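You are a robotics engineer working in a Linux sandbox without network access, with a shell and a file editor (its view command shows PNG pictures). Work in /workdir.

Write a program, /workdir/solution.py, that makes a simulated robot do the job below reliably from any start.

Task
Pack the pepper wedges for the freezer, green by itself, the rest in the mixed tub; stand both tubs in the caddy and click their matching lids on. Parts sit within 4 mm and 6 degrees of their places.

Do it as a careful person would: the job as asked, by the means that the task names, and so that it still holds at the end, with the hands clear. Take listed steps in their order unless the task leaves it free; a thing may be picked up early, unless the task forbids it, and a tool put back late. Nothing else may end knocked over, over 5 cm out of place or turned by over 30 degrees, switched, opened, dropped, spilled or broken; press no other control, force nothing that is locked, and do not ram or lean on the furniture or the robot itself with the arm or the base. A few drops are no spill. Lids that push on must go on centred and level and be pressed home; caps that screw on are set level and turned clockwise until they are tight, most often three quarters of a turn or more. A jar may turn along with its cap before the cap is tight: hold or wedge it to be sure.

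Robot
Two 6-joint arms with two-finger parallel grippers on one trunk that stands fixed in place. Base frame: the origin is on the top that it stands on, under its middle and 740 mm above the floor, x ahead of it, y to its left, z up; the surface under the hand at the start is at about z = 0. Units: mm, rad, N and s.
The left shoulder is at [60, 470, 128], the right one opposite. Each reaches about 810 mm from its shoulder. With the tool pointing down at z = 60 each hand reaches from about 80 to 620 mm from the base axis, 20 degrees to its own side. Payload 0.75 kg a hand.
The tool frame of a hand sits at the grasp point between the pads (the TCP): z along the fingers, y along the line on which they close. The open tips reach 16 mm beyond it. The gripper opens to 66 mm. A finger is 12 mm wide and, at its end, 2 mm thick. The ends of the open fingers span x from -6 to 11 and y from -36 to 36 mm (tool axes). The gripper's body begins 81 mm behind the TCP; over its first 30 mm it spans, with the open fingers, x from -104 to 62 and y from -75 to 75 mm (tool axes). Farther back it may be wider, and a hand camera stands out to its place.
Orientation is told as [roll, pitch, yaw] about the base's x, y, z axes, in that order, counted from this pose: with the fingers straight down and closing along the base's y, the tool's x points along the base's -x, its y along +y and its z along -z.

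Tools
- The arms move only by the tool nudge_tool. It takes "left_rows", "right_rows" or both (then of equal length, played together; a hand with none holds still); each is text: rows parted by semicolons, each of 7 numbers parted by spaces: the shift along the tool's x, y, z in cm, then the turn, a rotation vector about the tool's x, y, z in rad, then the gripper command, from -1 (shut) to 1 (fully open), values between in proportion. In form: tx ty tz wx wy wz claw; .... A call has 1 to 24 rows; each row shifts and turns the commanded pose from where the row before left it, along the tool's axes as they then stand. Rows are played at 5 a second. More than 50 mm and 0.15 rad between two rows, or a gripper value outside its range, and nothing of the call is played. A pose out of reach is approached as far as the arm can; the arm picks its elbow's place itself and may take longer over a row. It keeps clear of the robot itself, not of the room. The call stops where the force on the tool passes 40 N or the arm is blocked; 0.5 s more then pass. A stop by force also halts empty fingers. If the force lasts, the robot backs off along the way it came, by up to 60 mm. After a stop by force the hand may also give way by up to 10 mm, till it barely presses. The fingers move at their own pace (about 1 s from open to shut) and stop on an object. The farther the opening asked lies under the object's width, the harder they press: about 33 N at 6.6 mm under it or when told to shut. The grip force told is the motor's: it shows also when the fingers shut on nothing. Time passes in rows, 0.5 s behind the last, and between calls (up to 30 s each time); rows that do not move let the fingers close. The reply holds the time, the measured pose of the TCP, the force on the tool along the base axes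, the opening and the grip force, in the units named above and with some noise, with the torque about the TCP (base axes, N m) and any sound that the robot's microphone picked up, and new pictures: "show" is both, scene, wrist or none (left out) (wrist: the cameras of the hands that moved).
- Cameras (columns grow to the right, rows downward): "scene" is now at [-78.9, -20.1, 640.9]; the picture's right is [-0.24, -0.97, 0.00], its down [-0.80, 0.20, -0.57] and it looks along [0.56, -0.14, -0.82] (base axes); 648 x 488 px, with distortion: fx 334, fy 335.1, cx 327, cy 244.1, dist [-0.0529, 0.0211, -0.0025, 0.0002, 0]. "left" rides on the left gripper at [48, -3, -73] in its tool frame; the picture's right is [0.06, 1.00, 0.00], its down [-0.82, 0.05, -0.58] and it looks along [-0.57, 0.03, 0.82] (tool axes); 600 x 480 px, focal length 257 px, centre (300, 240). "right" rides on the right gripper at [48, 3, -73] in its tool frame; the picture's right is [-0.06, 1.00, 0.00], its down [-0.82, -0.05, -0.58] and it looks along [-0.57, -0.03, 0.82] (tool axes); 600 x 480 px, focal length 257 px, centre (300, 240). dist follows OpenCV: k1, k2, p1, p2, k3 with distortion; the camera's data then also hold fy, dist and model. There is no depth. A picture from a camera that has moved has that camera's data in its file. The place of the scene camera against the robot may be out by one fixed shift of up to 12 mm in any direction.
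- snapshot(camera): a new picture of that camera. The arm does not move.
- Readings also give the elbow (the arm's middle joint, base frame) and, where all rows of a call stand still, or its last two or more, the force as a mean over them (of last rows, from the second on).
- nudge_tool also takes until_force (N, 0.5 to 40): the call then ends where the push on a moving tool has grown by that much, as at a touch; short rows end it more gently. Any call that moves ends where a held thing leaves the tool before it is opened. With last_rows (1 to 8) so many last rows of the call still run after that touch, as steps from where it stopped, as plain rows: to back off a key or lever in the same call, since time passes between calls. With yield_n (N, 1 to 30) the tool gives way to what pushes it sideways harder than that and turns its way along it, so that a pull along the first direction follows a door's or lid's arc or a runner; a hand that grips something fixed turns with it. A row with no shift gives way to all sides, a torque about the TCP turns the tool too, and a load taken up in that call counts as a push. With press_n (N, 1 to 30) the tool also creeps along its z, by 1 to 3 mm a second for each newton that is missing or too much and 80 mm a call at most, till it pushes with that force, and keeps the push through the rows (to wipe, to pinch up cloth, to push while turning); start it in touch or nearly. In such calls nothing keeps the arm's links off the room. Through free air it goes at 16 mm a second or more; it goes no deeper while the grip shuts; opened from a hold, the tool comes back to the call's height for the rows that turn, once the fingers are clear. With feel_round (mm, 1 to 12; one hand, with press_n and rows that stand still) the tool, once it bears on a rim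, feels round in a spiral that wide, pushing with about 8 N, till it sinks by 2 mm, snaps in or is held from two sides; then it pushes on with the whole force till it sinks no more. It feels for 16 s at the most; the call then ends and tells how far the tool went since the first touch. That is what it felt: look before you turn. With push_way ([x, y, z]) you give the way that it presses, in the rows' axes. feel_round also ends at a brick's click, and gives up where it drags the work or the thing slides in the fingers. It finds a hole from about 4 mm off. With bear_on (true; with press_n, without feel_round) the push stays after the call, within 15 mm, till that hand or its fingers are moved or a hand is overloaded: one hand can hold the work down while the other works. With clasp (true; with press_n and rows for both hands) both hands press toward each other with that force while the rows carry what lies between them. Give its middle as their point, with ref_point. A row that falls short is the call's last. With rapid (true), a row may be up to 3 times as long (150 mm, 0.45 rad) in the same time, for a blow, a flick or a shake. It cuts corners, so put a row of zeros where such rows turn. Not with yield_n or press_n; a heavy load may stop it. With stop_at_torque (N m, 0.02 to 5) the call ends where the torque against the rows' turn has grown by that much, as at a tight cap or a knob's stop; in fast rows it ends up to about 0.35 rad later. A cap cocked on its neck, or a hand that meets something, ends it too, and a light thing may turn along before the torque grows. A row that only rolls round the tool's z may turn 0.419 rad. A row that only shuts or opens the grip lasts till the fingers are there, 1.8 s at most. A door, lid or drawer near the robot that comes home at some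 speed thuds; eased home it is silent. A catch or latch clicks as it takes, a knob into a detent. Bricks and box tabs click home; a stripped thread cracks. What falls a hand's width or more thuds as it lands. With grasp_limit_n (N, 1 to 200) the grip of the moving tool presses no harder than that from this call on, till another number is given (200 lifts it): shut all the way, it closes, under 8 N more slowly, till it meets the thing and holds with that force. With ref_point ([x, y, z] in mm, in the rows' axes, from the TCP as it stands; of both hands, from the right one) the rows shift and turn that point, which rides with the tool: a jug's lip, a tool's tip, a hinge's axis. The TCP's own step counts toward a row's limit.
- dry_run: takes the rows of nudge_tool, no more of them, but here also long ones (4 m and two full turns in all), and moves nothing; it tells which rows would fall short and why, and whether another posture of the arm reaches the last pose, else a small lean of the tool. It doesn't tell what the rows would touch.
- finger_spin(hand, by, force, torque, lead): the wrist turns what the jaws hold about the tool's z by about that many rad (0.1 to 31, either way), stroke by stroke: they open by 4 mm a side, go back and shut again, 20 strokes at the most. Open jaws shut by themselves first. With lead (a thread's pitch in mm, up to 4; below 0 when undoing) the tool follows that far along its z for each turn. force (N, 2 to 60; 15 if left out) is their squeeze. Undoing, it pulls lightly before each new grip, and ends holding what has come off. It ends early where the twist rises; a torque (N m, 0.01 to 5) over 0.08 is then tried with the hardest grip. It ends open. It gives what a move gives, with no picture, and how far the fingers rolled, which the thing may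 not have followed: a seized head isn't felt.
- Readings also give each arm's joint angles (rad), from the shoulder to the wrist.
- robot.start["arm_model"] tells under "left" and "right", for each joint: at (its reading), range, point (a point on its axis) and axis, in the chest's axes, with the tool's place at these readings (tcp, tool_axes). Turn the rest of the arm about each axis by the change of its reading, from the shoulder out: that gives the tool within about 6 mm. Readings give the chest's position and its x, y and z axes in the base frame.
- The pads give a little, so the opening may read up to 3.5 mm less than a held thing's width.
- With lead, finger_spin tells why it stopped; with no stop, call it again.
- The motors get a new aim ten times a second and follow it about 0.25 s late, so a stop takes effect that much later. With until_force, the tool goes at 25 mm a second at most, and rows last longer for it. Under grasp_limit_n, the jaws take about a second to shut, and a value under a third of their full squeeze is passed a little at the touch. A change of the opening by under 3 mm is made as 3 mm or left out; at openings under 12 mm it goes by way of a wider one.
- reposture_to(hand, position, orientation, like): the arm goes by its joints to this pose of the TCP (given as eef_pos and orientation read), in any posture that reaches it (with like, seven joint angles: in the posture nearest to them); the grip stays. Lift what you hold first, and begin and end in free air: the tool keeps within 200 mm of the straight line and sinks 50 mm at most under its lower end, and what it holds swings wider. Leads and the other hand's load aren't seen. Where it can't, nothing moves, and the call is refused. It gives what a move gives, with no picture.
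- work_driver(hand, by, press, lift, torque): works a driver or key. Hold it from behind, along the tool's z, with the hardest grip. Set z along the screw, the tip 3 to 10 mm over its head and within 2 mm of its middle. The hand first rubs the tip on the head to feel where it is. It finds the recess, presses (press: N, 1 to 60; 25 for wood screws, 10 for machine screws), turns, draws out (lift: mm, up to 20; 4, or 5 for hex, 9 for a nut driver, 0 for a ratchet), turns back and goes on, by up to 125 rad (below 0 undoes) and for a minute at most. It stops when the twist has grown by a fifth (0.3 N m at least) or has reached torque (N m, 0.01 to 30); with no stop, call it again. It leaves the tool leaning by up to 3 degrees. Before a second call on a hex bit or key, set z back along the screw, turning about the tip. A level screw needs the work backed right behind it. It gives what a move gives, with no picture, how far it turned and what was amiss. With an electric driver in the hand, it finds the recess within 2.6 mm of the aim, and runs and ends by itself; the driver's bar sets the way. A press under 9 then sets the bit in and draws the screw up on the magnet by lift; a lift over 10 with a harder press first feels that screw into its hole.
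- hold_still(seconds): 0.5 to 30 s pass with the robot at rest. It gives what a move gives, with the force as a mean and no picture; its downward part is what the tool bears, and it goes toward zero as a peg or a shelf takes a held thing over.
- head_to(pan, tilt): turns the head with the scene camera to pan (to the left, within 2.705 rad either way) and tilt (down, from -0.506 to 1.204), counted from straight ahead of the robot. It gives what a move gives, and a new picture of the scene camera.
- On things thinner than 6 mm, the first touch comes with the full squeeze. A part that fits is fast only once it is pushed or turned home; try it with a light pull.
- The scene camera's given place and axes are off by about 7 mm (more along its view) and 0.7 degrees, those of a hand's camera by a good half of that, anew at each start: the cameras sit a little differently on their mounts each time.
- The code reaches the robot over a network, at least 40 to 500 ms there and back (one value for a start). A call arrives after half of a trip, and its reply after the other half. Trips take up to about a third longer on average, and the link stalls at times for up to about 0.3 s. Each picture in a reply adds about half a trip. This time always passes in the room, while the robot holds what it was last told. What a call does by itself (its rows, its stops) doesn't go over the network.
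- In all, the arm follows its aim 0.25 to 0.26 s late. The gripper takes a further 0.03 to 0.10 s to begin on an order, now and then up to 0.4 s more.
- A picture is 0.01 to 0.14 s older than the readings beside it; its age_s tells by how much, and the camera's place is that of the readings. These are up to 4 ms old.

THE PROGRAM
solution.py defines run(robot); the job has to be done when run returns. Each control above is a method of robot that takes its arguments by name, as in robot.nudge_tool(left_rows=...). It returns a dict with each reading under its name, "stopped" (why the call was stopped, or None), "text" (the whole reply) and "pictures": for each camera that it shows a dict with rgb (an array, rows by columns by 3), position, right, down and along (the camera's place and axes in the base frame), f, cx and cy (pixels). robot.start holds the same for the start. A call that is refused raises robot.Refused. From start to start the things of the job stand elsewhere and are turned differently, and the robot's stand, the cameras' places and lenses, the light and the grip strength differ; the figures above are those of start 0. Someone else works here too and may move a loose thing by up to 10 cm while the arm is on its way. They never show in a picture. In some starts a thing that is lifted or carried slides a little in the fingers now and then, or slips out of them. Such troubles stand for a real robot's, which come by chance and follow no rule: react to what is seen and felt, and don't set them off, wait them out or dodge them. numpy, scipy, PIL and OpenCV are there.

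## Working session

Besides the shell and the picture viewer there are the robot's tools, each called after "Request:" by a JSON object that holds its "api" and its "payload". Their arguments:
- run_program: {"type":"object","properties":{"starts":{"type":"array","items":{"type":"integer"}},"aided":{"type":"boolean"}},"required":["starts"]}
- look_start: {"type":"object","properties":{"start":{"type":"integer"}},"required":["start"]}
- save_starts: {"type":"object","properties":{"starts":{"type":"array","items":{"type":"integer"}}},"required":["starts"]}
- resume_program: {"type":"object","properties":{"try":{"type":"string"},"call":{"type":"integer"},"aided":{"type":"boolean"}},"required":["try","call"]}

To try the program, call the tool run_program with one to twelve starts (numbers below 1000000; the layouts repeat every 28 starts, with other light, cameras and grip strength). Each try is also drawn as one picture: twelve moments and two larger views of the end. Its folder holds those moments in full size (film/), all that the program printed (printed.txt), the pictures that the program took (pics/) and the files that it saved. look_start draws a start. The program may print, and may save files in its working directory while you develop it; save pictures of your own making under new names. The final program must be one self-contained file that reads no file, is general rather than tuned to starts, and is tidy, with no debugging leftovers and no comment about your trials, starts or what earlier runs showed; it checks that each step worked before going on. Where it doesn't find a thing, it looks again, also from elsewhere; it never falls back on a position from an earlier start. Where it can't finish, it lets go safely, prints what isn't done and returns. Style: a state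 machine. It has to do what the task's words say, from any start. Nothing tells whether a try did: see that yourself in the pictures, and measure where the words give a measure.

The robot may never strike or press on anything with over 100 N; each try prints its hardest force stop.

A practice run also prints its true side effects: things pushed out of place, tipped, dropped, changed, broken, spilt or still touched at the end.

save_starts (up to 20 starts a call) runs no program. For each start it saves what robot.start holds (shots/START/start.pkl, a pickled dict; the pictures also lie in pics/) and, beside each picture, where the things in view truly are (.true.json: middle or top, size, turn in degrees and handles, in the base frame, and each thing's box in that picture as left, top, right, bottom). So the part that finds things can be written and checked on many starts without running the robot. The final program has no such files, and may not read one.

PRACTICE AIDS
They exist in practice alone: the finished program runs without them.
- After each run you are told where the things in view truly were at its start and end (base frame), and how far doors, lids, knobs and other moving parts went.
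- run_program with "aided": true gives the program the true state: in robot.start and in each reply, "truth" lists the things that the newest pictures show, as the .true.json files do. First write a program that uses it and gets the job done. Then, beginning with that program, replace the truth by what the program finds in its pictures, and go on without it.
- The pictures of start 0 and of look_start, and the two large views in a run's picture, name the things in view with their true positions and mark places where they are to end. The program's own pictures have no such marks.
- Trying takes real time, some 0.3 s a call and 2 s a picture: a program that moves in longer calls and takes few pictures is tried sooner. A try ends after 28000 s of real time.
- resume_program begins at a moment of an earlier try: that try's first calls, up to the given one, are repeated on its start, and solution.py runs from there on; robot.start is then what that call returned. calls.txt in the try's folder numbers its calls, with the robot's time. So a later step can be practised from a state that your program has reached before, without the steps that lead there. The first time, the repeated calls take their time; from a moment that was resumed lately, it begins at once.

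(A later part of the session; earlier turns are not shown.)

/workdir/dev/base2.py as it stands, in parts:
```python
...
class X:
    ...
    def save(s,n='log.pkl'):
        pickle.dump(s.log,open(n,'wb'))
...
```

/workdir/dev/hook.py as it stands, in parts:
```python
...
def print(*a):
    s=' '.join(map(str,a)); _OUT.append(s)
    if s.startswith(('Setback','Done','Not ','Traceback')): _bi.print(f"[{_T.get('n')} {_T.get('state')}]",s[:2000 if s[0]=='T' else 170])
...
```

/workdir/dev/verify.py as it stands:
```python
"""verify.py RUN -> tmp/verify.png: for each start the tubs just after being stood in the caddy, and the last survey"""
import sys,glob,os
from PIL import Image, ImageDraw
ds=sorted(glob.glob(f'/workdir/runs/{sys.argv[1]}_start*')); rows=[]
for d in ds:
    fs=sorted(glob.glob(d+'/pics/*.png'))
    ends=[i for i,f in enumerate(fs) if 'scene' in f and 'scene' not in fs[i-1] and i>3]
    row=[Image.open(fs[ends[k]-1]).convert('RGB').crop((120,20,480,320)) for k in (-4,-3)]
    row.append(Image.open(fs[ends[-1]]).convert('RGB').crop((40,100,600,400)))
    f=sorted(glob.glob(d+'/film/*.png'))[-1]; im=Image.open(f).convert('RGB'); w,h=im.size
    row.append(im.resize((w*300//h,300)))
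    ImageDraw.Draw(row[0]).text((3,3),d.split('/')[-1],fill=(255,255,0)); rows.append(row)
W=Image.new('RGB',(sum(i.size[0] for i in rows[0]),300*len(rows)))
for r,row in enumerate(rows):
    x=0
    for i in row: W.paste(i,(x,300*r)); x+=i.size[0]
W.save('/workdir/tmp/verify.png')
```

View /workdir/tmp/verify.png

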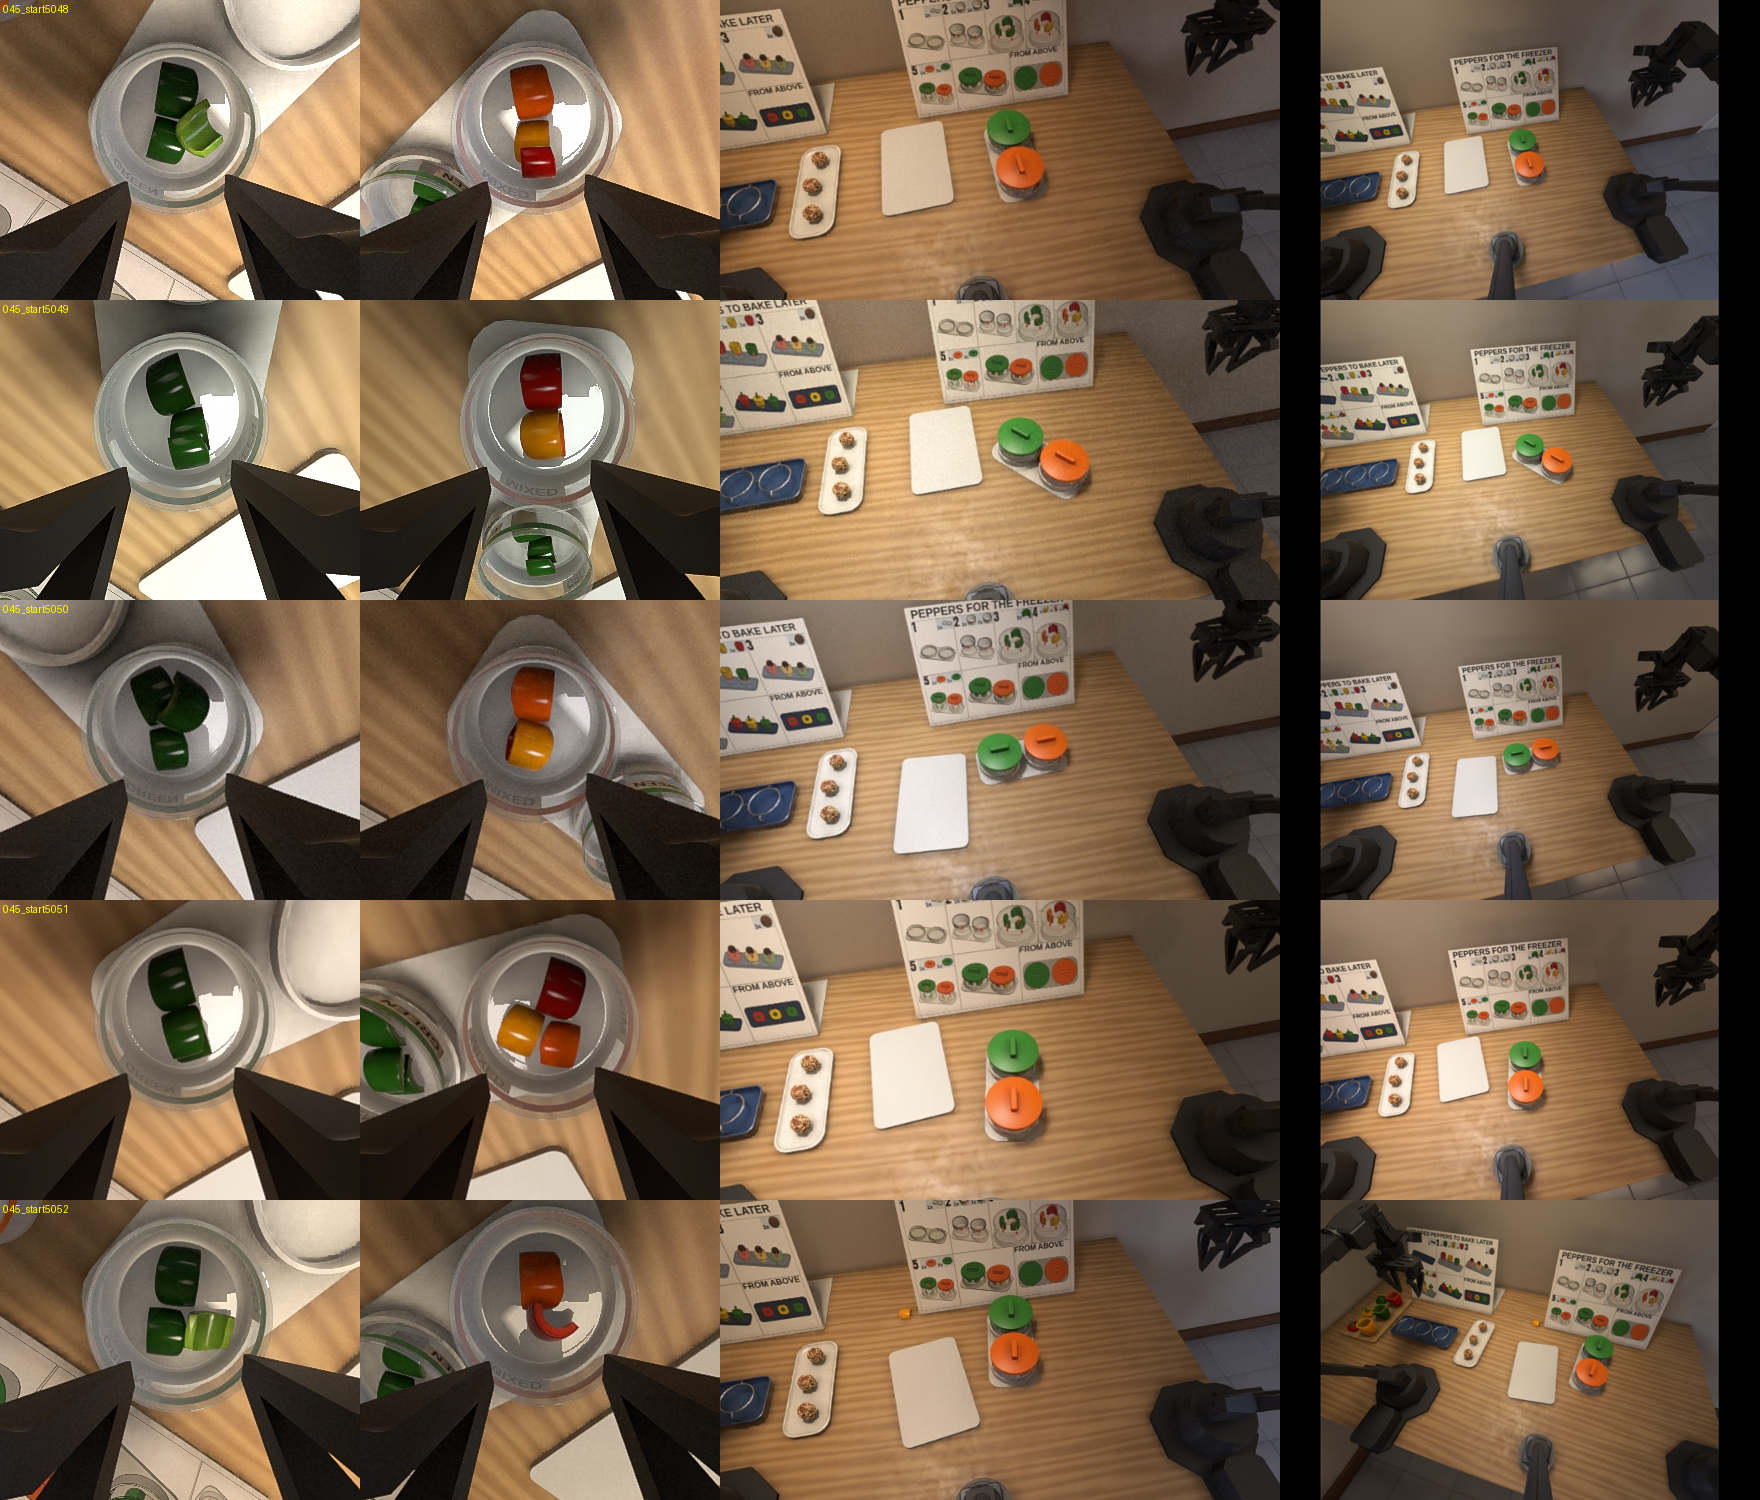

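Request:
{"api": "run_program", "payload": {"starts": [5080,5053,5054,5055,5056]}}

```text
start 5080: the program ran to its end; ended at 560 s after 286 calls; force stops 0; side effects: none; picture: runs/048_start5080/film.png
truly, at the start (base frame, mm): freezer caddy middle [345.0, -120.0, 11.0], turned -8.0 degrees; green pepper tub middle [201.0, -307.0, 27.0], turned 89.0 degrees; mixed pepper tub middle [415.0, -268.0, 27.0], turned 84.0 degrees; green pepper wedge middle [193.0, 28.0, 23.0], turned -67.0 degrees; green pepper wedge middle [357.0, 220.0, 8.0], turned 173.0 degrees; green pepper wedge middle [322.0, 70.0, 18.0], turned 4.0 degrees; red pepper wedge middle [171.0, 122.0, 18.0], turned 107.0 degrees; orange pepper wedge middle [238.0, 8.0, 18.0], turned -125.0 degrees; yellow pepper wedge middle [495.0, 124.0, 8.0], turned 170.0 degrees; tub lid middle [445.0, -426.0, 13.0], turned 178.0 degrees; tub lid middle [242.0, -454.0, 13.0], turned -146.0 degrees; small white chopping board middle [262.0, 76.0, 5.0], turned -82.0 degrees; rice ball middle [393.0, 329.0, 23.0], turned 50.0 degrees; rice ball middle [323.0, 339.0, 23.0], turned -20.0 degrees; rice ball middle [253.0, 329.0, 23.0], turned -90.0 degrees; oblong plate middle [323.0, 334.0, 6.0], turned -90.0 degrees
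truly, at the end (base frame, mm): freezer caddy middle [342.0, -128.0, 11.0], turned -8.0 degrees; green pepper tub middle [398.0, -137.0, 31.0], turned 72.0 degrees; mixed pepper tub middle [285.0, -122.0, 31.0], turned 115.0 degrees; green pepper wedge middle [381.0, -150.0, 16.0], turned 35.0 degrees; red pepper wedge middle [298.0, -140.0, 17.0], turned 87.0 degrees; yellow pepper wedge middle [284.0, -103.0, 16.0], turned -70.0 degrees; tub lid middle [398.0, -137.0, 65.0], turned 172.0 degrees; tub lid middle [285.0, -122.0, 65.0], turned 171.0 degrees; pepper roaster middle [308.0, 559.0, 16.0], turned -90.0 degrees; rice ball middle [323.0, 339.0, 23.0], turned -20.0 degrees; rice ball middle [253.0, 329.0, 23.0], turned -90.0 degrees; oblong plate middle [323.0, 334.0, 6.0], turned -90.0 degrees; rice ball middle [393.0, 329.0, 23.0], turned 50.0 degrees; leaflet middle [582.0, 539.0, 133.0], turned -90.0 degrees; cored yellow pepper middle [240.0, 776.0, 38.0], turned -84.0 degrees; cored green pepper middle [328.0, 776.0, 38.0], turned -78.0 degrees
Done: no wedge lies loose; both tubs are in the caddy and shut.

start 5053: the program ran to its end; ended at 556 s after 317 calls; force stops 0; side effects: none; picture: runs/048_start5053/film.png
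truly, at the start (base frame, mm): freezer caddy middle [322.0, -104.0, 11.0], turned -14.0 degrees; green pepper tub middle [88.0, -228.0, 27.0], turned -87.0 degrees; mixed pepper tub middle [246.0, -296.0, 27.0], turned -97.0 degrees; green pepper wedge middle [174.0, 88.0, 18.0], turned 52.0 degrees; green pepper wedge middle [318.0, 238.0, 8.0], turned 109.0 degrees; green pepper wedge middle [330.0, 47.0, 18.0], turned -127.0 degrees; red pepper wedge middle [235.0, 239.0, 8.0], turned -69.0 degrees; orange pepper wedge middle [265.0, 70.0, 18.0], turned -35.0 degrees; yellow pepper wedge middle [428.0, 190.0, 8.0], turned 12.0 degrees; tub lid middle [437.0, -459.0, 13.0], turned 0.0 degrees; tub lid middle [230.0, -467.0, 13.0], turned 9.0 degrees; leaflet middle [567.0, -122.0, 133.0], turned -90.0 degrees; small white chopping board middle [289.0, 109.0, 5.0], turned -91.0 degrees; rice ball middle [393.0, 329.0, 23.0], turned 50.0 degrees; rice ball middle [323.0, 339.0, 23.0], turned -20.0 degrees; rice ball middle [253.0, 329.0, 23.0], turned -90.0 degrees
truly, at the end (base frame, mm): freezer caddy middle [325.0, -103.0, 11.0], turned -15.0 degrees; green pepper tub middle [270.0, -89.0, 31.0], turned -105.0 degrees; mixed pepper tub middle [380.0, -120.0, 31.0], turned -126.0 degrees; green pepper wedge middle [250.0, -89.0, 16.0], turned 47.0 degrees; green pepper wedge middle [273.0, -104.0, 16.0], turned 48.0 degrees; green pepper wedge middle [255.0, -111.0, 23.0], turned -109.0 degrees; red pepper wedge middle [407.0, -113.0, 22.0], turned -168.0 degrees; orange pepper wedge middle [392.0, -117.0, 16.0], turned -166.0 degrees; yellow pepper wedge middle [359.0, -125.0, 16.0], turned -161.0 degrees; tub lid middle [270.0, -89.0, 65.0], turned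 -14.0 degrees; tub lid middle [380.0, -120.0, 65.0], turned -14.0 degrees; pepper roaster middle [308.0, 559.0, 16.0], turned -90.0 degrees; rice ball middle [323.0, 339.0, 23.0], turned -20.0 degrees; rice ball middle [253.0, 329.0, 23.0], turned -90.0 degrees; oblong plate middle [323.0, 334.0, 6.0], turned -90.0 degrees; rice ball middle [393.0, 329.0, 23.0], turned 50.0 degrees
Done: no wedge lies loose; both tubs are in the caddy and shut.

start 5054: the program ran to its end; ended at 481 s after 261 calls; force stops 0; side effects: none; picture: runs/048_start5054/film.png
truly, at the start (base frame, mm): freezer caddy middle [324.0, -98.0, 11.0], turned 178.0 degrees; green pepper tub middle [130.0, -176.0, 27.0], turned -9.0 degrees; mixed pepper tub middle [369.0, -236.0, 27.0], turned -93.0 degrees; green pepper wedge middle [179.0, 26.0, 8.0], turned -98.0 degrees; green pepper wedge middle [290.0, 122.0, 18.0], turned 62.0 degrees; green pepper wedge middle [396.0, 47.0, 18.0], turned -73.0 degrees; red pepper wedge middle [236.0, 52.0, 18.0], turned -176.0 degrees; orange pepper wedge middle [295.0, 15.0, 18.0], turned 172.0 degrees; yellow pepper wedge middle [394.0, 190.0, 15.0], turned 133.0 degrees; tub lid middle [410.0, -424.0, 13.0], turned 58.0 degrees; tub lid middle [235.0, -316.0, 13.0], turned -77.0 degrees; small white chopping board middle [336.0, 99.0, 5.0], turned -81.0 degrees; leaflet middle [582.0, -121.0, 133.0], turned -90.0 degrees; rice ball middle [393.0, 329.0, 23.0], turned 50.0 degrees; rice ball middle [323.0, 339.0, 23.0], turned -20.0 degrees; rice ball middle [253.0, 329.0, 23.0], turned -90.0 degrees
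truly, at the end (base frame, mm): freezer caddy middle [324.0, -97.0, 11.0], turned 178.0 degrees; green pepper tub middle [380.0, -102.0, 31.0], turned -56.0 degrees; mixed pepper tub middle [267.0, -93.0, 31.0], turned -60.0 degrees; green pepper wedge middle [370.0, -81.0, 15.0], turned 169.0 degrees; red pepper wedge middle [272.0, -79.0, 16.0], turned -111.0 degrees; orange pepper wedge middle [257.0, -113.0, 16.0], turned -114.0 degrees; yellow pepper wedge middle [270.0, -88.0, 24.0], turned 66.0 degrees; tub lid middle [380.0, -102.0, 65.0], turned -3.0 degrees; tub lid middle [267.0, -93.0, 65.0], turned 179.0 degrees; pepper roaster middle [308.0, 559.0, 16.0], turned -90.0 degrees; rice ball middle [323.0, 339.0, 23.0], turned -20.0 degrees; rice ball middle [253.0, 329.0, 23.0], turned -90.0 degrees; oblong plate middle [323.0, 334.0, 6.0], turned -90.0 degrees; rice ball middle [393.0, 329.0, 23.0], turned 50.0 degrees; leaflet middle [582.0, 539.0, 133.0], turned -90.0 degrees
Done: no wedge lies loose; both tubs are in the caddy and shut.

start 5055: the program ran to its end; ended at 598 s after 313 calls; force stops 0; side effects: none; picture: runs/048_start5055/film.png
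truly, at the start (base frame, mm): freezer caddy middle [324.0, -170.0, 11.0], turned -95.0 degrees; green pepper tub middle [95.0, -260.0, 27.0], turned -65.0 degrees; mixed pepper tub middle [385.0, -380.0, 27.0], turned -101.0 degrees; green pepper wedge middle [164.0, 72.0, 8.0], turned -140.0 degrees; green pepper wedge middle [274.0, 96.0, 18.0], turned -154.0 degrees; green pepper wedge middle [433.0, 78.0, 18.0], turned -137.0 degrees; red pepper wedge middle [183.0, 156.0, 8.0], turned -161.0 degrees; orange pepper wedge middle [259.0, 37.0, 18.0], turned -155.0 degrees; yellow pepper wedge middle [349.0, 156.0, 8.0], turned 89.0 degrees; tub lid middle [552.0, -501.0, 13.0], turned -123.0 degrees; tub lid middle [227.0, -475.0, 13.0], turned 18.0 degrees; small white chopping board middle [343.0, 47.0, 5.0], turned -90.0 degrees; rice ball middle [393.0, 279.0, 23.0], turned 50.0 degrees; rice ball middle [323.0, 289.0, 23.0], turned -20.0 degrees; leaflet middle [582.0, -171.0, 133.0], turned -90.0 degrees; rice ball middle [253.0, 279.0, 23.0], turned -90.0 degrees
truly, at the end (base frame, mm): freezer caddy middle [323.0, -172.0, 11.0], turned -95.0 degrees; green pepper tub middle [328.0, -116.0, 31.0], turned -85.0 degrees; mixed pepper tub middle [317.0, -230.0, 31.0], turned -69.0 degrees; green pepper wedge middle [332.0, -109.0, 23.0], turned 39.0 degrees; orange pepper wedge middle [304.0, -246.0, 16.0], turned -130.0 degrees; tub lid middle [328.0, -116.0, 65.0], turned 85.0 degrees; tub lid middle [317.0, -230.0, 65.0], turned 86.0 degrees; pepper roaster middle [308.0, 509.0, 16.0], turned -90.0 degrees; rice ball middle [323.0, 289.0, 23.0], turned -20.0 degrees; rice ball middle [253.0, 279.0, 23.0], turned -90.0 degrees; oblong plate middle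 [323.0, 284.0, 6.0], turned -90.0 degrees; rice ball middle [393.0, 279.0, 23.0], turned 50.0 degrees; leaflet middle [582.0, 489.0, 133.0], turned -90.0 degrees; cored red pepper middle [416.0, 725.0, 38.0], turned -90.0 degrees; bamboo chopping board middle [328.0, 771.0, 5.0], turned -90.0 degrees
Done: no wedge lies loose; both tubs are in the caddy and shut.

start 5056: the program ran to its end; ended at 596 s after 320 calls; force stops 0; side effects: none; picture: runs/048_start5056/film.png
truly, at the start (base frame, mm): freezer caddy middle [274.0, -105.0, 11.0], turned -161.0 degrees; green pepper tub middle [275.0, -332.0, 27.0], turned -100.0 degrees; mixed pepper tub middle [401.0, -292.0, 27.0], turned -89.0 degrees; green pepper wedge middle [233.0, 29.0, 18.0], turned -176.0 degrees; green pepper wedge middle [280.0, 183.0, 13.0], turned -9.0 degrees; green pepper wedge middle [417.0, 39.0, 18.0], turned 5.0 degrees; red pepper wedge middle [301.0, 233.0, 8.0], turned 49.0 degrees; orange pepper wedge middle [356.0, 44.0, 18.0], turned 23.0 degrees; yellow pepper wedge middle [525.0, 174.0, 8.0], turned -168.0 degrees; tub lid middle [423.0, -432.0, 13.0], turned -129.0 degrees; tub lid middle [264.0, -476.0, 13.0], turned 106.0 degrees; small white chopping board middle [323.0, 89.0, 5.0], turned -85.0 degrees; leaflet middle [620.0, -120.0, 133.0], turned -87.0 degrees; rice ball middle [303.0, 329.0, 23.0], turned -90.0 degrees; rice ball middle [373.0, 339.0, 23.0], turned -20.0 degrees; rice ball middle [443.0, 329.0, 23.0], turned 50.0 degrees
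truly, at the end (base frame, mm): freezer caddy middle [275.0, -105.0, 11.0], turned -161.0 degrees; green pepper tub middle [329.0, -87.0, 31.0], turned -87.0 degrees; mixed pepper tub middle [222.0, -125.0, 31.0], turned -41.0 degrees; green pepper wedge middle [320.0, -63.0, 15.0], turned 35.0 degrees; tub lid middle [329.0, -87.0, 65.0], turned -160.0 degrees; tub lid middle [222.0, -125.0, 65.0], turned -160.0 degrees; pepper roaster middle [358.0, 559.0, 16.0], turned -90.0 degrees; rice ball middle [303.0, 329.0, 23.0], turned -90.0 degrees; rice ball middle [373.0, 339.0, 23.0], turned -20.0 degrees; oblong plate middle [373.0, 334.0, 6.0], turned -90.0 degrees; rice ball middle [443.0, 329.0, 23.0], turned 50.0 degrees; leaflet middle [632.0, 539.0, 133.0], turned -90.0 degrees; bamboo chopping board middle [378.0, 821.0, 5.0], turned -90.0 degrees
Setback: a wedge is not where it was
Setback: a wedge is not where it was
Done: no wedge lies loose; both tubs are in the caddy and shut.
```

```bash
cd /workdir && python3 dev/verify.py 048
```

```text
(no output)
```

View /workdir/tmp/verify.png

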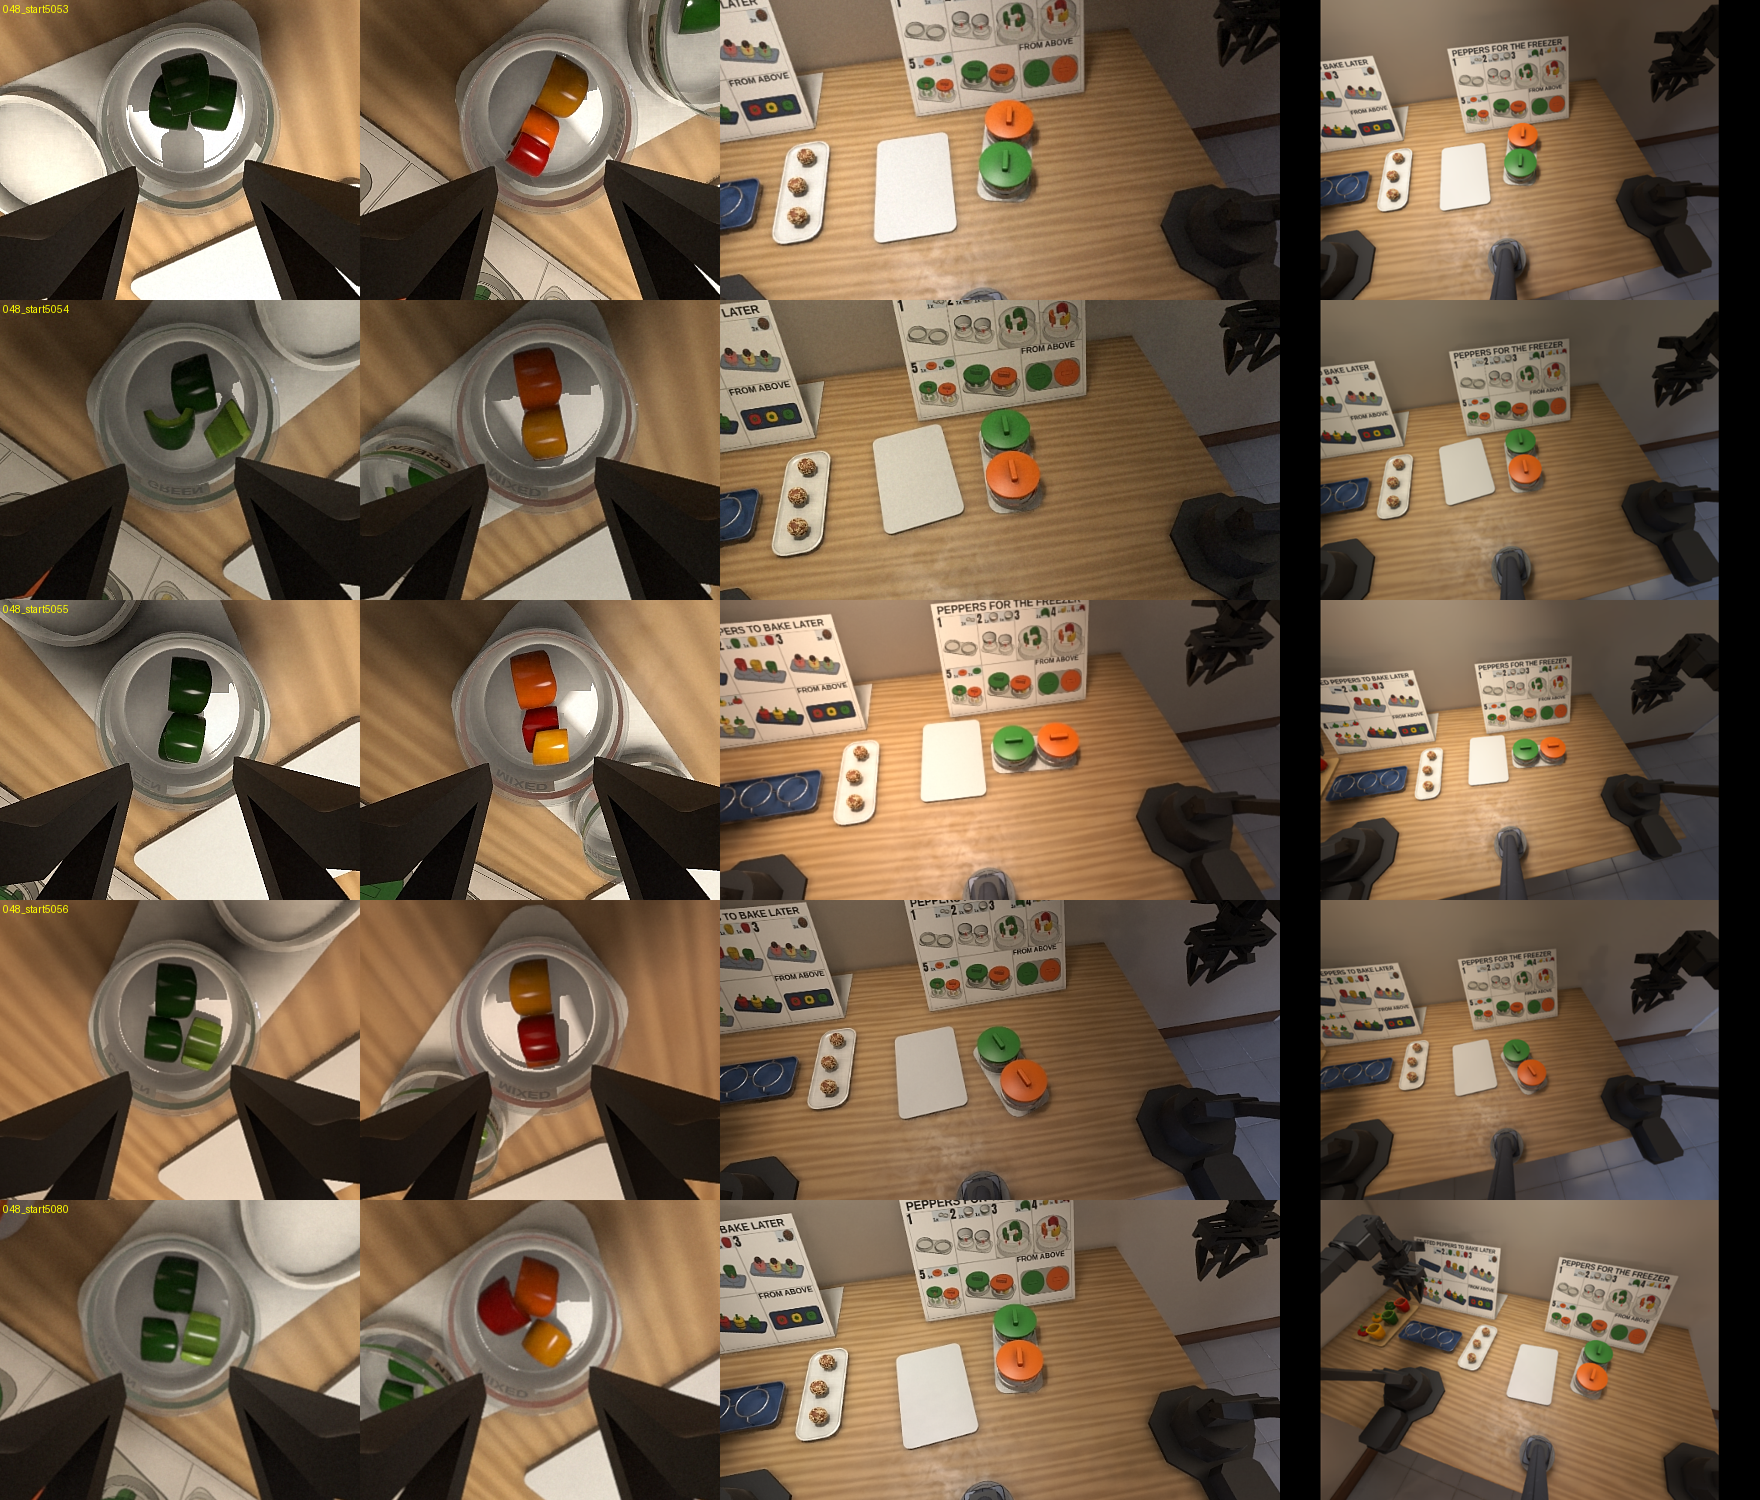

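```bash
cd /workdir && python3 - <<'E'
import glob
from PIL import Image, ImageDraw
fs=sorted(glob.glob('runs/048_start5056/pics/*.png'))[8:]
fs=[f for f in fs if int(f.split('/')[-1][:3])<275]
n=len(fs); W=Image.new('RGB',(10*150,150*((n+9)//10)))
for k,f in enumerate(fs):
    im=Image.open(f).convert('RGB')
    im=(im.crop((120,100,440,420)) if 'scene' in f else im.crop((160,20,440,300))).resize((150,150))
    ImageDraw.Draw(im).text((2,2),f.split('/')[-1][:5],fill=(0,0,255)); W.paste(im,(150*(k%10),150*(k//10)))
W.save('tmp/slips.png'); print(W.size)
E
```

```text
(1500, 750)
```

View /workdir/tmp/slips.png

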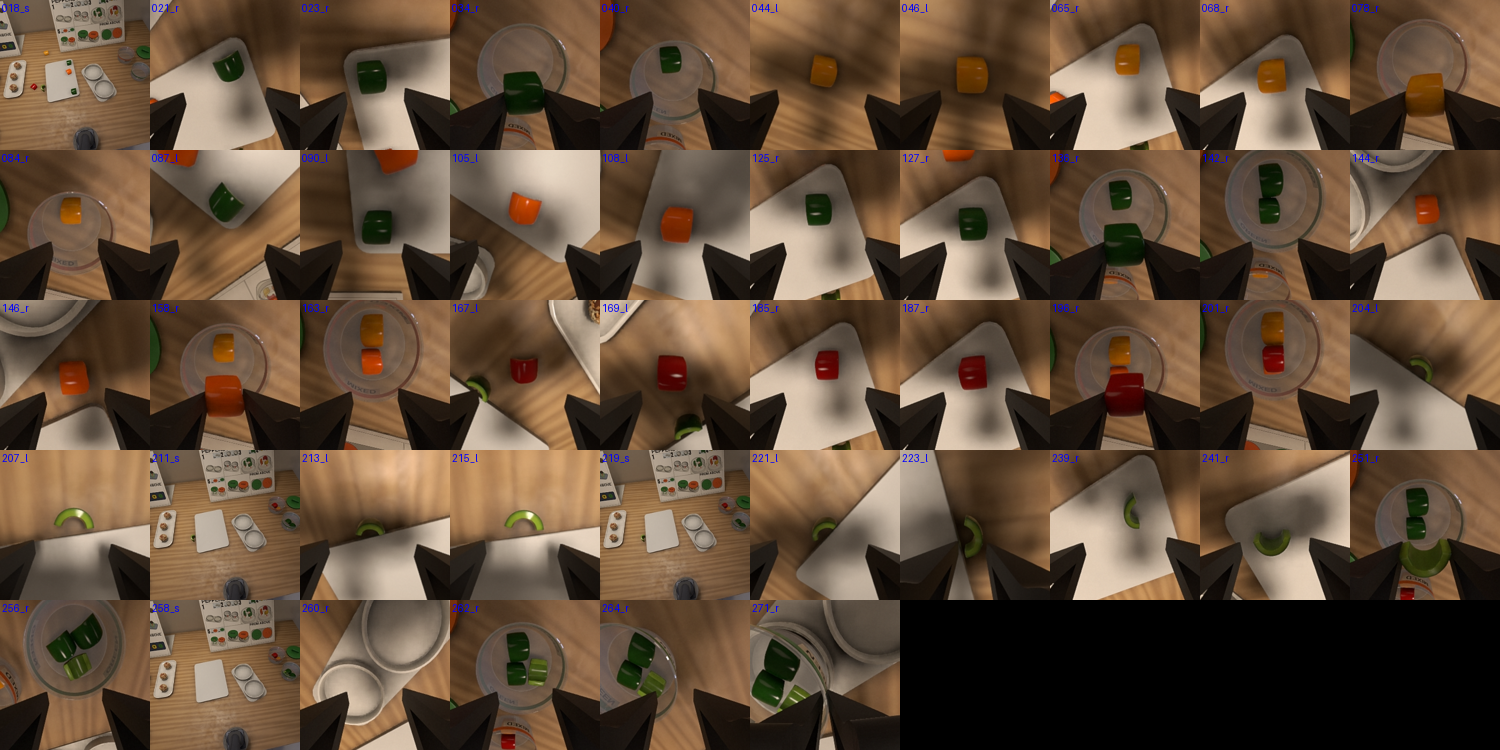

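Request:
{"api": "run_program", "payload": {"starts": [5057,5058,5059,5060,5066]}}

```text
start 5057: the program ran to its end; ended at 539 s after 267 calls; force stops 0; side effects: none; picture: runs/049_start5057/film.png
truly, at the start (base frame, mm): freezer caddy middle [376.0, -156.0, 11.0], turned -89.0 degrees; green pepper tub middle [244.0, -322.0, 27.0], turned 95.0 degrees; mixed pepper tub middle [444.0, -379.0, 27.0], turned -99.0 degrees; green pepper wedge middle [253.0, -75.0, 8.0], turned 31.0 degrees; green pepper wedge middle [231.0, 97.0, 18.0], turned -47.0 degrees; green pepper wedge middle [500.0, -62.0, 8.0], turned 166.0 degrees; red pepper wedge middle [156.0, 104.0, 18.0], turned 33.0 degrees; orange pepper wedge middle [216.0, 17.0, 18.0], turned -73.0 degrees; yellow pepper wedge middle [335.0, 41.0, 18.0], turned -109.0 degrees; tub lid middle [599.0, -528.0, 13.0], turned 9.0 degrees; tub lid middle [249.0, -483.0, 13.0], turned -160.0 degrees; small white chopping board middle [262.0, 84.0, 5.0], turned -93.0 degrees; rice ball middle [303.0, 279.0, 23.0], turned -90.0 degrees; rice ball middle [373.0, 289.0, 23.0], turned -20.0 degrees; oblong plate middle [373.0, 284.0, 6.0], turned -90.0 degrees; rice ball middle [443.0, 279.0, 23.0], turned 50.0 degrees
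truly, at the end (base frame, mm): freezer caddy middle [378.0, -153.0, 11.0], turned -89.0 degrees; green pepper tub middle [375.0, -96.0, 31.0], turned 93.0 degrees; mixed pepper tub middle [380.0, -210.0, 31.0], turned -71.0 degrees; green pepper wedge middle [359.0, -106.0, 16.0], turned 40.0 degrees; green pepper wedge middle [396.0, -78.0, 23.0], turned -140.0 degrees; red pepper wedge middle [379.0, -189.0, 16.0], turned 114.0 degrees; orange pepper wedge middle [365.0, -224.0, 16.0], turned -137.0 degrees; yellow pepper wedge middle [384.0, -201.0, 23.0], turned -72.0 degrees; tub lid middle [375.0, -96.0, 65.0], turned 91.0 degrees; tub lid middle [380.0, -210.0, 65.0], turned -88.0 degrees; pepper roaster middle [358.0, 509.0, 16.0], turned -90.0 degrees; rice ball middle [303.0, 279.0, 23.0], turned -90.0 degrees; rice ball middle [373.0, 289.0, 23.0], turned -20.0 degrees; oblong plate middle [373.0, 284.0, 6.0], turned -90.0 degrees; rice ball middle [443.0, 279.0, 23.0], turned 50.0 degrees; leaflet middle [632.0, 489.0, 133.0], turned -90.0 degrees
Done: no wedge lies loose; both tubs are in the caddy and shut.

start 5058: the program ran to its end; ended at 569 s after 316 calls; force stops 0; side effects: none; picture: runs/049_start5058/film.png
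truly, at the start (base frame, mm): freezer caddy middle [388.0, -121.0, 11.0], turned -90.0 degrees; green pepper tub middle [285.0, -324.0, 27.0], turned 2.0 degrees; mixed pepper tub middle [425.0, -313.0, 27.0], turned -94.0 degrees; green pepper wedge middle [242.0, 125.0, 8.0], turned 124.0 degrees; green pepper wedge middle [414.0, 214.0, 8.0], turned 113.0 degrees; green pepper wedge middle [479.0, 45.0, 18.0], turned -96.0 degrees; red pepper wedge middle [344.0, 239.0, 8.0], turned -72.0 degrees; orange pepper wedge middle [416.0, 35.0, 18.0], turned 42.0 degrees; yellow pepper wedge middle [523.0, 190.0, 8.0], turned 153.0 degrees; tub lid middle [594.0, -445.0, 13.0], turned -162.0 degrees; tub lid middle [357.0, -464.0, 13.0], turned -58.0 degrees; small white chopping board middle [380.0, 103.0, 5.0], turned -90.0 degrees; leaflet middle [626.0, -132.0, 133.0], turned -90.0 degrees; rice ball middle [303.0, 329.0, 23.0], turned -90.0 degrees; rice ball middle [373.0, 339.0, 23.0], turned -20.0 degrees; rice ball middle [443.0, 329.0, 23.0], turned 50.0 degrees
truly, at the end (base frame, mm): freezer caddy middle [385.0, -126.0, 11.0], turned -89.0 degrees; green pepper tub middle [383.0, -70.0, 31.0], turned 16.0 degrees; mixed pepper tub middle [388.0, -185.0, 31.0], turned -82.0 degrees; green pepper wedge middle [388.0, -59.0, 16.0], turned 55.0 degrees; green pepper wedge middle [400.0, -74.0, 21.0], turned -150.0 degrees; red pepper wedge middle [394.0, -183.0, 23.0], turned -145.0 degrees; yellow pepper wedge middle [371.0, -198.0, 16.0], turned 36.0 degrees; tub lid middle [383.0, -70.0, 65.0], turned -89.0 degrees; tub lid middle [388.0, -185.0, 65.0], turned 90.0 degrees; pepper roaster middle [358.0, 559.0, 16.0], turned -90.0 degrees; rice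 ball middle [303.0, 329.0, 23.0], turned -90.0 degrees; rice ball middle [373.0, 339.0, 23.0], turned -20.0 degrees; oblong plate middle [373.0, 334.0, 6.0], turned -90.0 degrees; rice ball middle [443.0, 329.0, 23.0], turned 50.0 degrees; leaflet middle [632.0, 539.0, 133.0], turned -90.0 degrees
Done: no wedge lies loose; both tubs are in the caddy and shut.

start 5059: the program ran to its end; ended at 544 s after 302 calls; force stops 0; side effects: none; picture: runs/049_start5059/film.png
truly, at the start (base frame, mm): freezer caddy middle [194.0, -165.0, 11.0], turned 3.0 degrees; green pepper tub middle [249.0, -336.0, 27.0], turned -100.0 degrees; mixed pepper tub middle [376.0, -303.0, 27.0], turned -86.0 degrees; green pepper wedge middle [231.0, 2.0, 11.0], turned -95.0 degrees; green pepper wedge middle [344.0, 226.0, 8.0], turned 43.0 degrees; green pepper wedge middle [325.0, -1.0, 11.0], turned 7.0 degrees; red pepper wedge middle [234.0, 95.0, 18.0], turned -28.0 degrees; orange pepper wedge middle [294.0, 57.0, 18.0], turned 112.0 degrees; yellow pepper wedge middle [488.0, 164.0, 8.0], turned -47.0 degrees; tub lid middle [475.0, -485.0, 13.0], turned 142.0 degrees; tub lid middle [240.0, -470.0, 13.0], turned -3.0 degrees; small white chopping board middle [266.0, 96.0, 5.0], turned -96.0 degrees; leaflet middle [544.0, -144.0, 133.0], turned -90.0 degrees; rice ball middle [253.0, 329.0, 23.0], turned -90.0 degrees; rice ball middle [323.0, 339.0, 23.0], turned -20.0 degrees; rice ball middle [393.0, 329.0, 23.0], turned 50.0 degrees
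truly, at the end (base frame, mm): freezer caddy middle [195.0, -166.0, 11.0], turned 3.0 degrees; green pepper tub middle [253.0, -165.0, 31.0], turned -72.0 degrees; mixed pepper tub middle [138.0, -171.0, 31.0], turned -36.0 degrees; green pepper wedge middle [235.0, -175.0, 16.0], turned -131.0 degrees; red pepper wedge middle [132.0, -190.0, 16.0], turned -105.0 degrees; orange pepper wedge middle [154.0, -162.0, 19.0], turned 45.0 degrees; yellow pepper wedge middle [127.0, -155.0, 16.0], turned -25.0 degrees; tub lid middle [253.0, -165.0, 65.0], turned -178.0 degrees; tub lid middle [138.0, -171.0, 65.0], turned 3.0 degrees; pepper roaster middle [308.0, 559.0, 16.0], turned -90.0 degrees; rice ball middle [323.0, 339.0, 23.0], turned -20.0 degrees; rice ball middle [253.0, 329.0, 23.0], turned -90.0 degrees; oblong plate middle [323.0, 334.0, 6.0], turned -90.0 degrees; rice ball middle [393.0, 329.0, 23.0], turned 50.0 degrees; leaflet middle [582.0, 539.0, 133.0], turned -90.0 degrees
Setback: the green tub's lid is not where it was
Done: no wedge lies loose; both tubs are in the caddy and shut.

start 5060: the program ran to its end; ended at 629 s after 318 calls; force stops 0; side effects: none; picture: runs/049_start5060/film.png
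truly, at the start (base frame, mm): freezer caddy middle [170.0, -118.0, 11.0], turned 168.0 degrees; green pepper tub middle [236.0, -292.0, 27.0], turned -78.0 degrees; mixed pepper tub middle [389.0, -267.0, 27.0], turned -89.0 degrees; green pepper wedge middle [165.0, 92.0, 8.0], turned -164.0 degrees; green pepper wedge middle [273.0, 229.0, 8.0], turned -165.0 degrees; green pepper wedge middle [407.0, 106.0, 18.0], turned -46.0 degrees; red pepper wedge middle [246.0, 179.0, 18.0], turned 18.0 degrees; orange pepper wedge middle [341.0, 91.0, 18.0], turned 152.0 degrees; yellow pepper wedge middle [419.0, 166.0, 18.0], turned 12.0 degrees; tub lid middle [480.0, -398.0, 13.0], turned 164.0 degrees; tub lid middle [265.0, -438.0, 13.0], turned 173.0 degrees; small white chopping board middle [331.0, 101.0, 5.0], turned -96.0 degrees; leaflet middle [579.0, -84.0, 133.0], turned -88.0 degrees; rice ball middle [393.0, 329.0, 23.0], turned 50.0 degrees; rice ball middle [323.0, 339.0, 23.0], turned -20.0 degrees; rice ball middle [253.0, 329.0, 23.0], turned -90.0 degrees
truly, at the end (base frame, mm): freezer caddy middle [168.0, -124.0, 11.0], turned 168.0 degrees; green pepper tub middle [111.0, -114.0, 31.0], turned -39.0 degrees; mixed pepper tub middle [223.0, -137.0, 31.0], turned -58.0 degrees; red pepper wedge middle [223.0, -121.0, 16.0], turned -82.0 degrees; tub lid middle [111.0, -114.0, 65.0], turned 168.0 degrees; tub lid middle [223.0, -137.0, 65.0], turned 169.0 degrees; pepper roaster middle [308.0, 559.0, 16.0], turned -90.0 degrees; rice ball middle [323.0, 339.0, 23.0], turned -20.0 degrees; rice ball middle [253.0, 329.0, 23.0], turned -90.0 degrees; oblong plate middle [323.0, 334.0, 6.0], turned -90.0 degrees; rice ball middle [393.0,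 329.0, 23.0], turned 50.0 degrees; leaflet middle [582.0, 539.0, 133.0], turned -90.0 degrees; bamboo chopping board middle [328.0, 821.0, 5.0], turned -90.0 degrees
Done: no wedge lies loose; both tubs are in the caddy and shut.

start 5066: the program ran to its end; ended at 519 s after 291 calls; force stops 0; side effects: none; picture: runs/049_start5066/film.png
truly, at the start (base frame, mm): freezer caddy middle [197.0, -100.0, 11.0], turned -180.0 degrees; green pepper tub middle [107.0, -242.0, 27.0], turned -116.0 degrees; mixed pepper tub middle [328.0, -237.0, 27.0], turned -103.0 degrees; green pepper wedge middle [188.0, 53.0, 18.0], turned -113.0 degrees; green pepper wedge middle [272.0, 192.0, 18.0], turned -147.0 degrees; green pepper wedge middle [455.0, 0.0, 8.0], turned -177.0 degrees; red pepper wedge middle [202.0, 163.0, 23.0], turned -106.0 degrees; orange pepper wedge middle [308.0, 36.0, 11.0], turned 23.0 degrees; yellow pepper wedge middle [491.0, 116.0, 8.0], turned 4.0 degrees; tub lid middle [485.0, -437.0, 13.0], turned 137.0 degrees; tub lid middle [315.0, -433.0, 13.0], turned -174.0 degrees; small white chopping board middle [278.0, 131.0, 5.0], turned -86.0 degrees; rice ball middle [393.0, 329.0, 23.0], turned 50.0 degrees; rice ball middle [323.0, 339.0, 23.0], turned -20.0 degrees; rice ball middle [253.0, 329.0, 23.0], turned -90.0 degrees; oblong plate middle [323.0, 334.0, 6.0], turned -90.0 degrees
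truly, at the end (base frame, mm): freezer caddy middle [198.0, -97.0, 11.0], turned -179.0 degrees; green pepper tub middle [255.0, -96.0, 31.0], turned -116.0 degrees; mixed pepper tub middle [140.0, -99.0, 31.0], turned -34.0 degrees; yellow pepper wedge middle [141.0, -84.0, 21.0], turned -50.0 degrees; tub lid middle [255.0, -96.0, 65.0], turned 180.0 degrees; tub lid middle [140.0, -99.0, 65.0], turned -179.0 degrees; pepper roaster middle [308.0, 559.0, 16.0], turned -90.0 degrees; rice ball middle [323.0, 339.0, 23.0], turned -20.0 degrees; rice ball middle [253.0, 329.0, 23.0], turned -90.0 degrees; oblong plate middle [323.0, 334.0, 6.0], turned -90.0 degrees; rice ball middle [393.0, 329.0, 23.0], turned 50.0 degrees; leaflet middle [582.0, 539.0, 133.0], turned -90.0 degrees; small white chopping board middle [283.0, 122.0, 5.0], turned -83.0 degrees
Done: no wedge lies loose; both tubs are in the caddy and shut.
```

```bash
cd /workdir && python3 dev/verify.py 049
```

```text
(no output)
```

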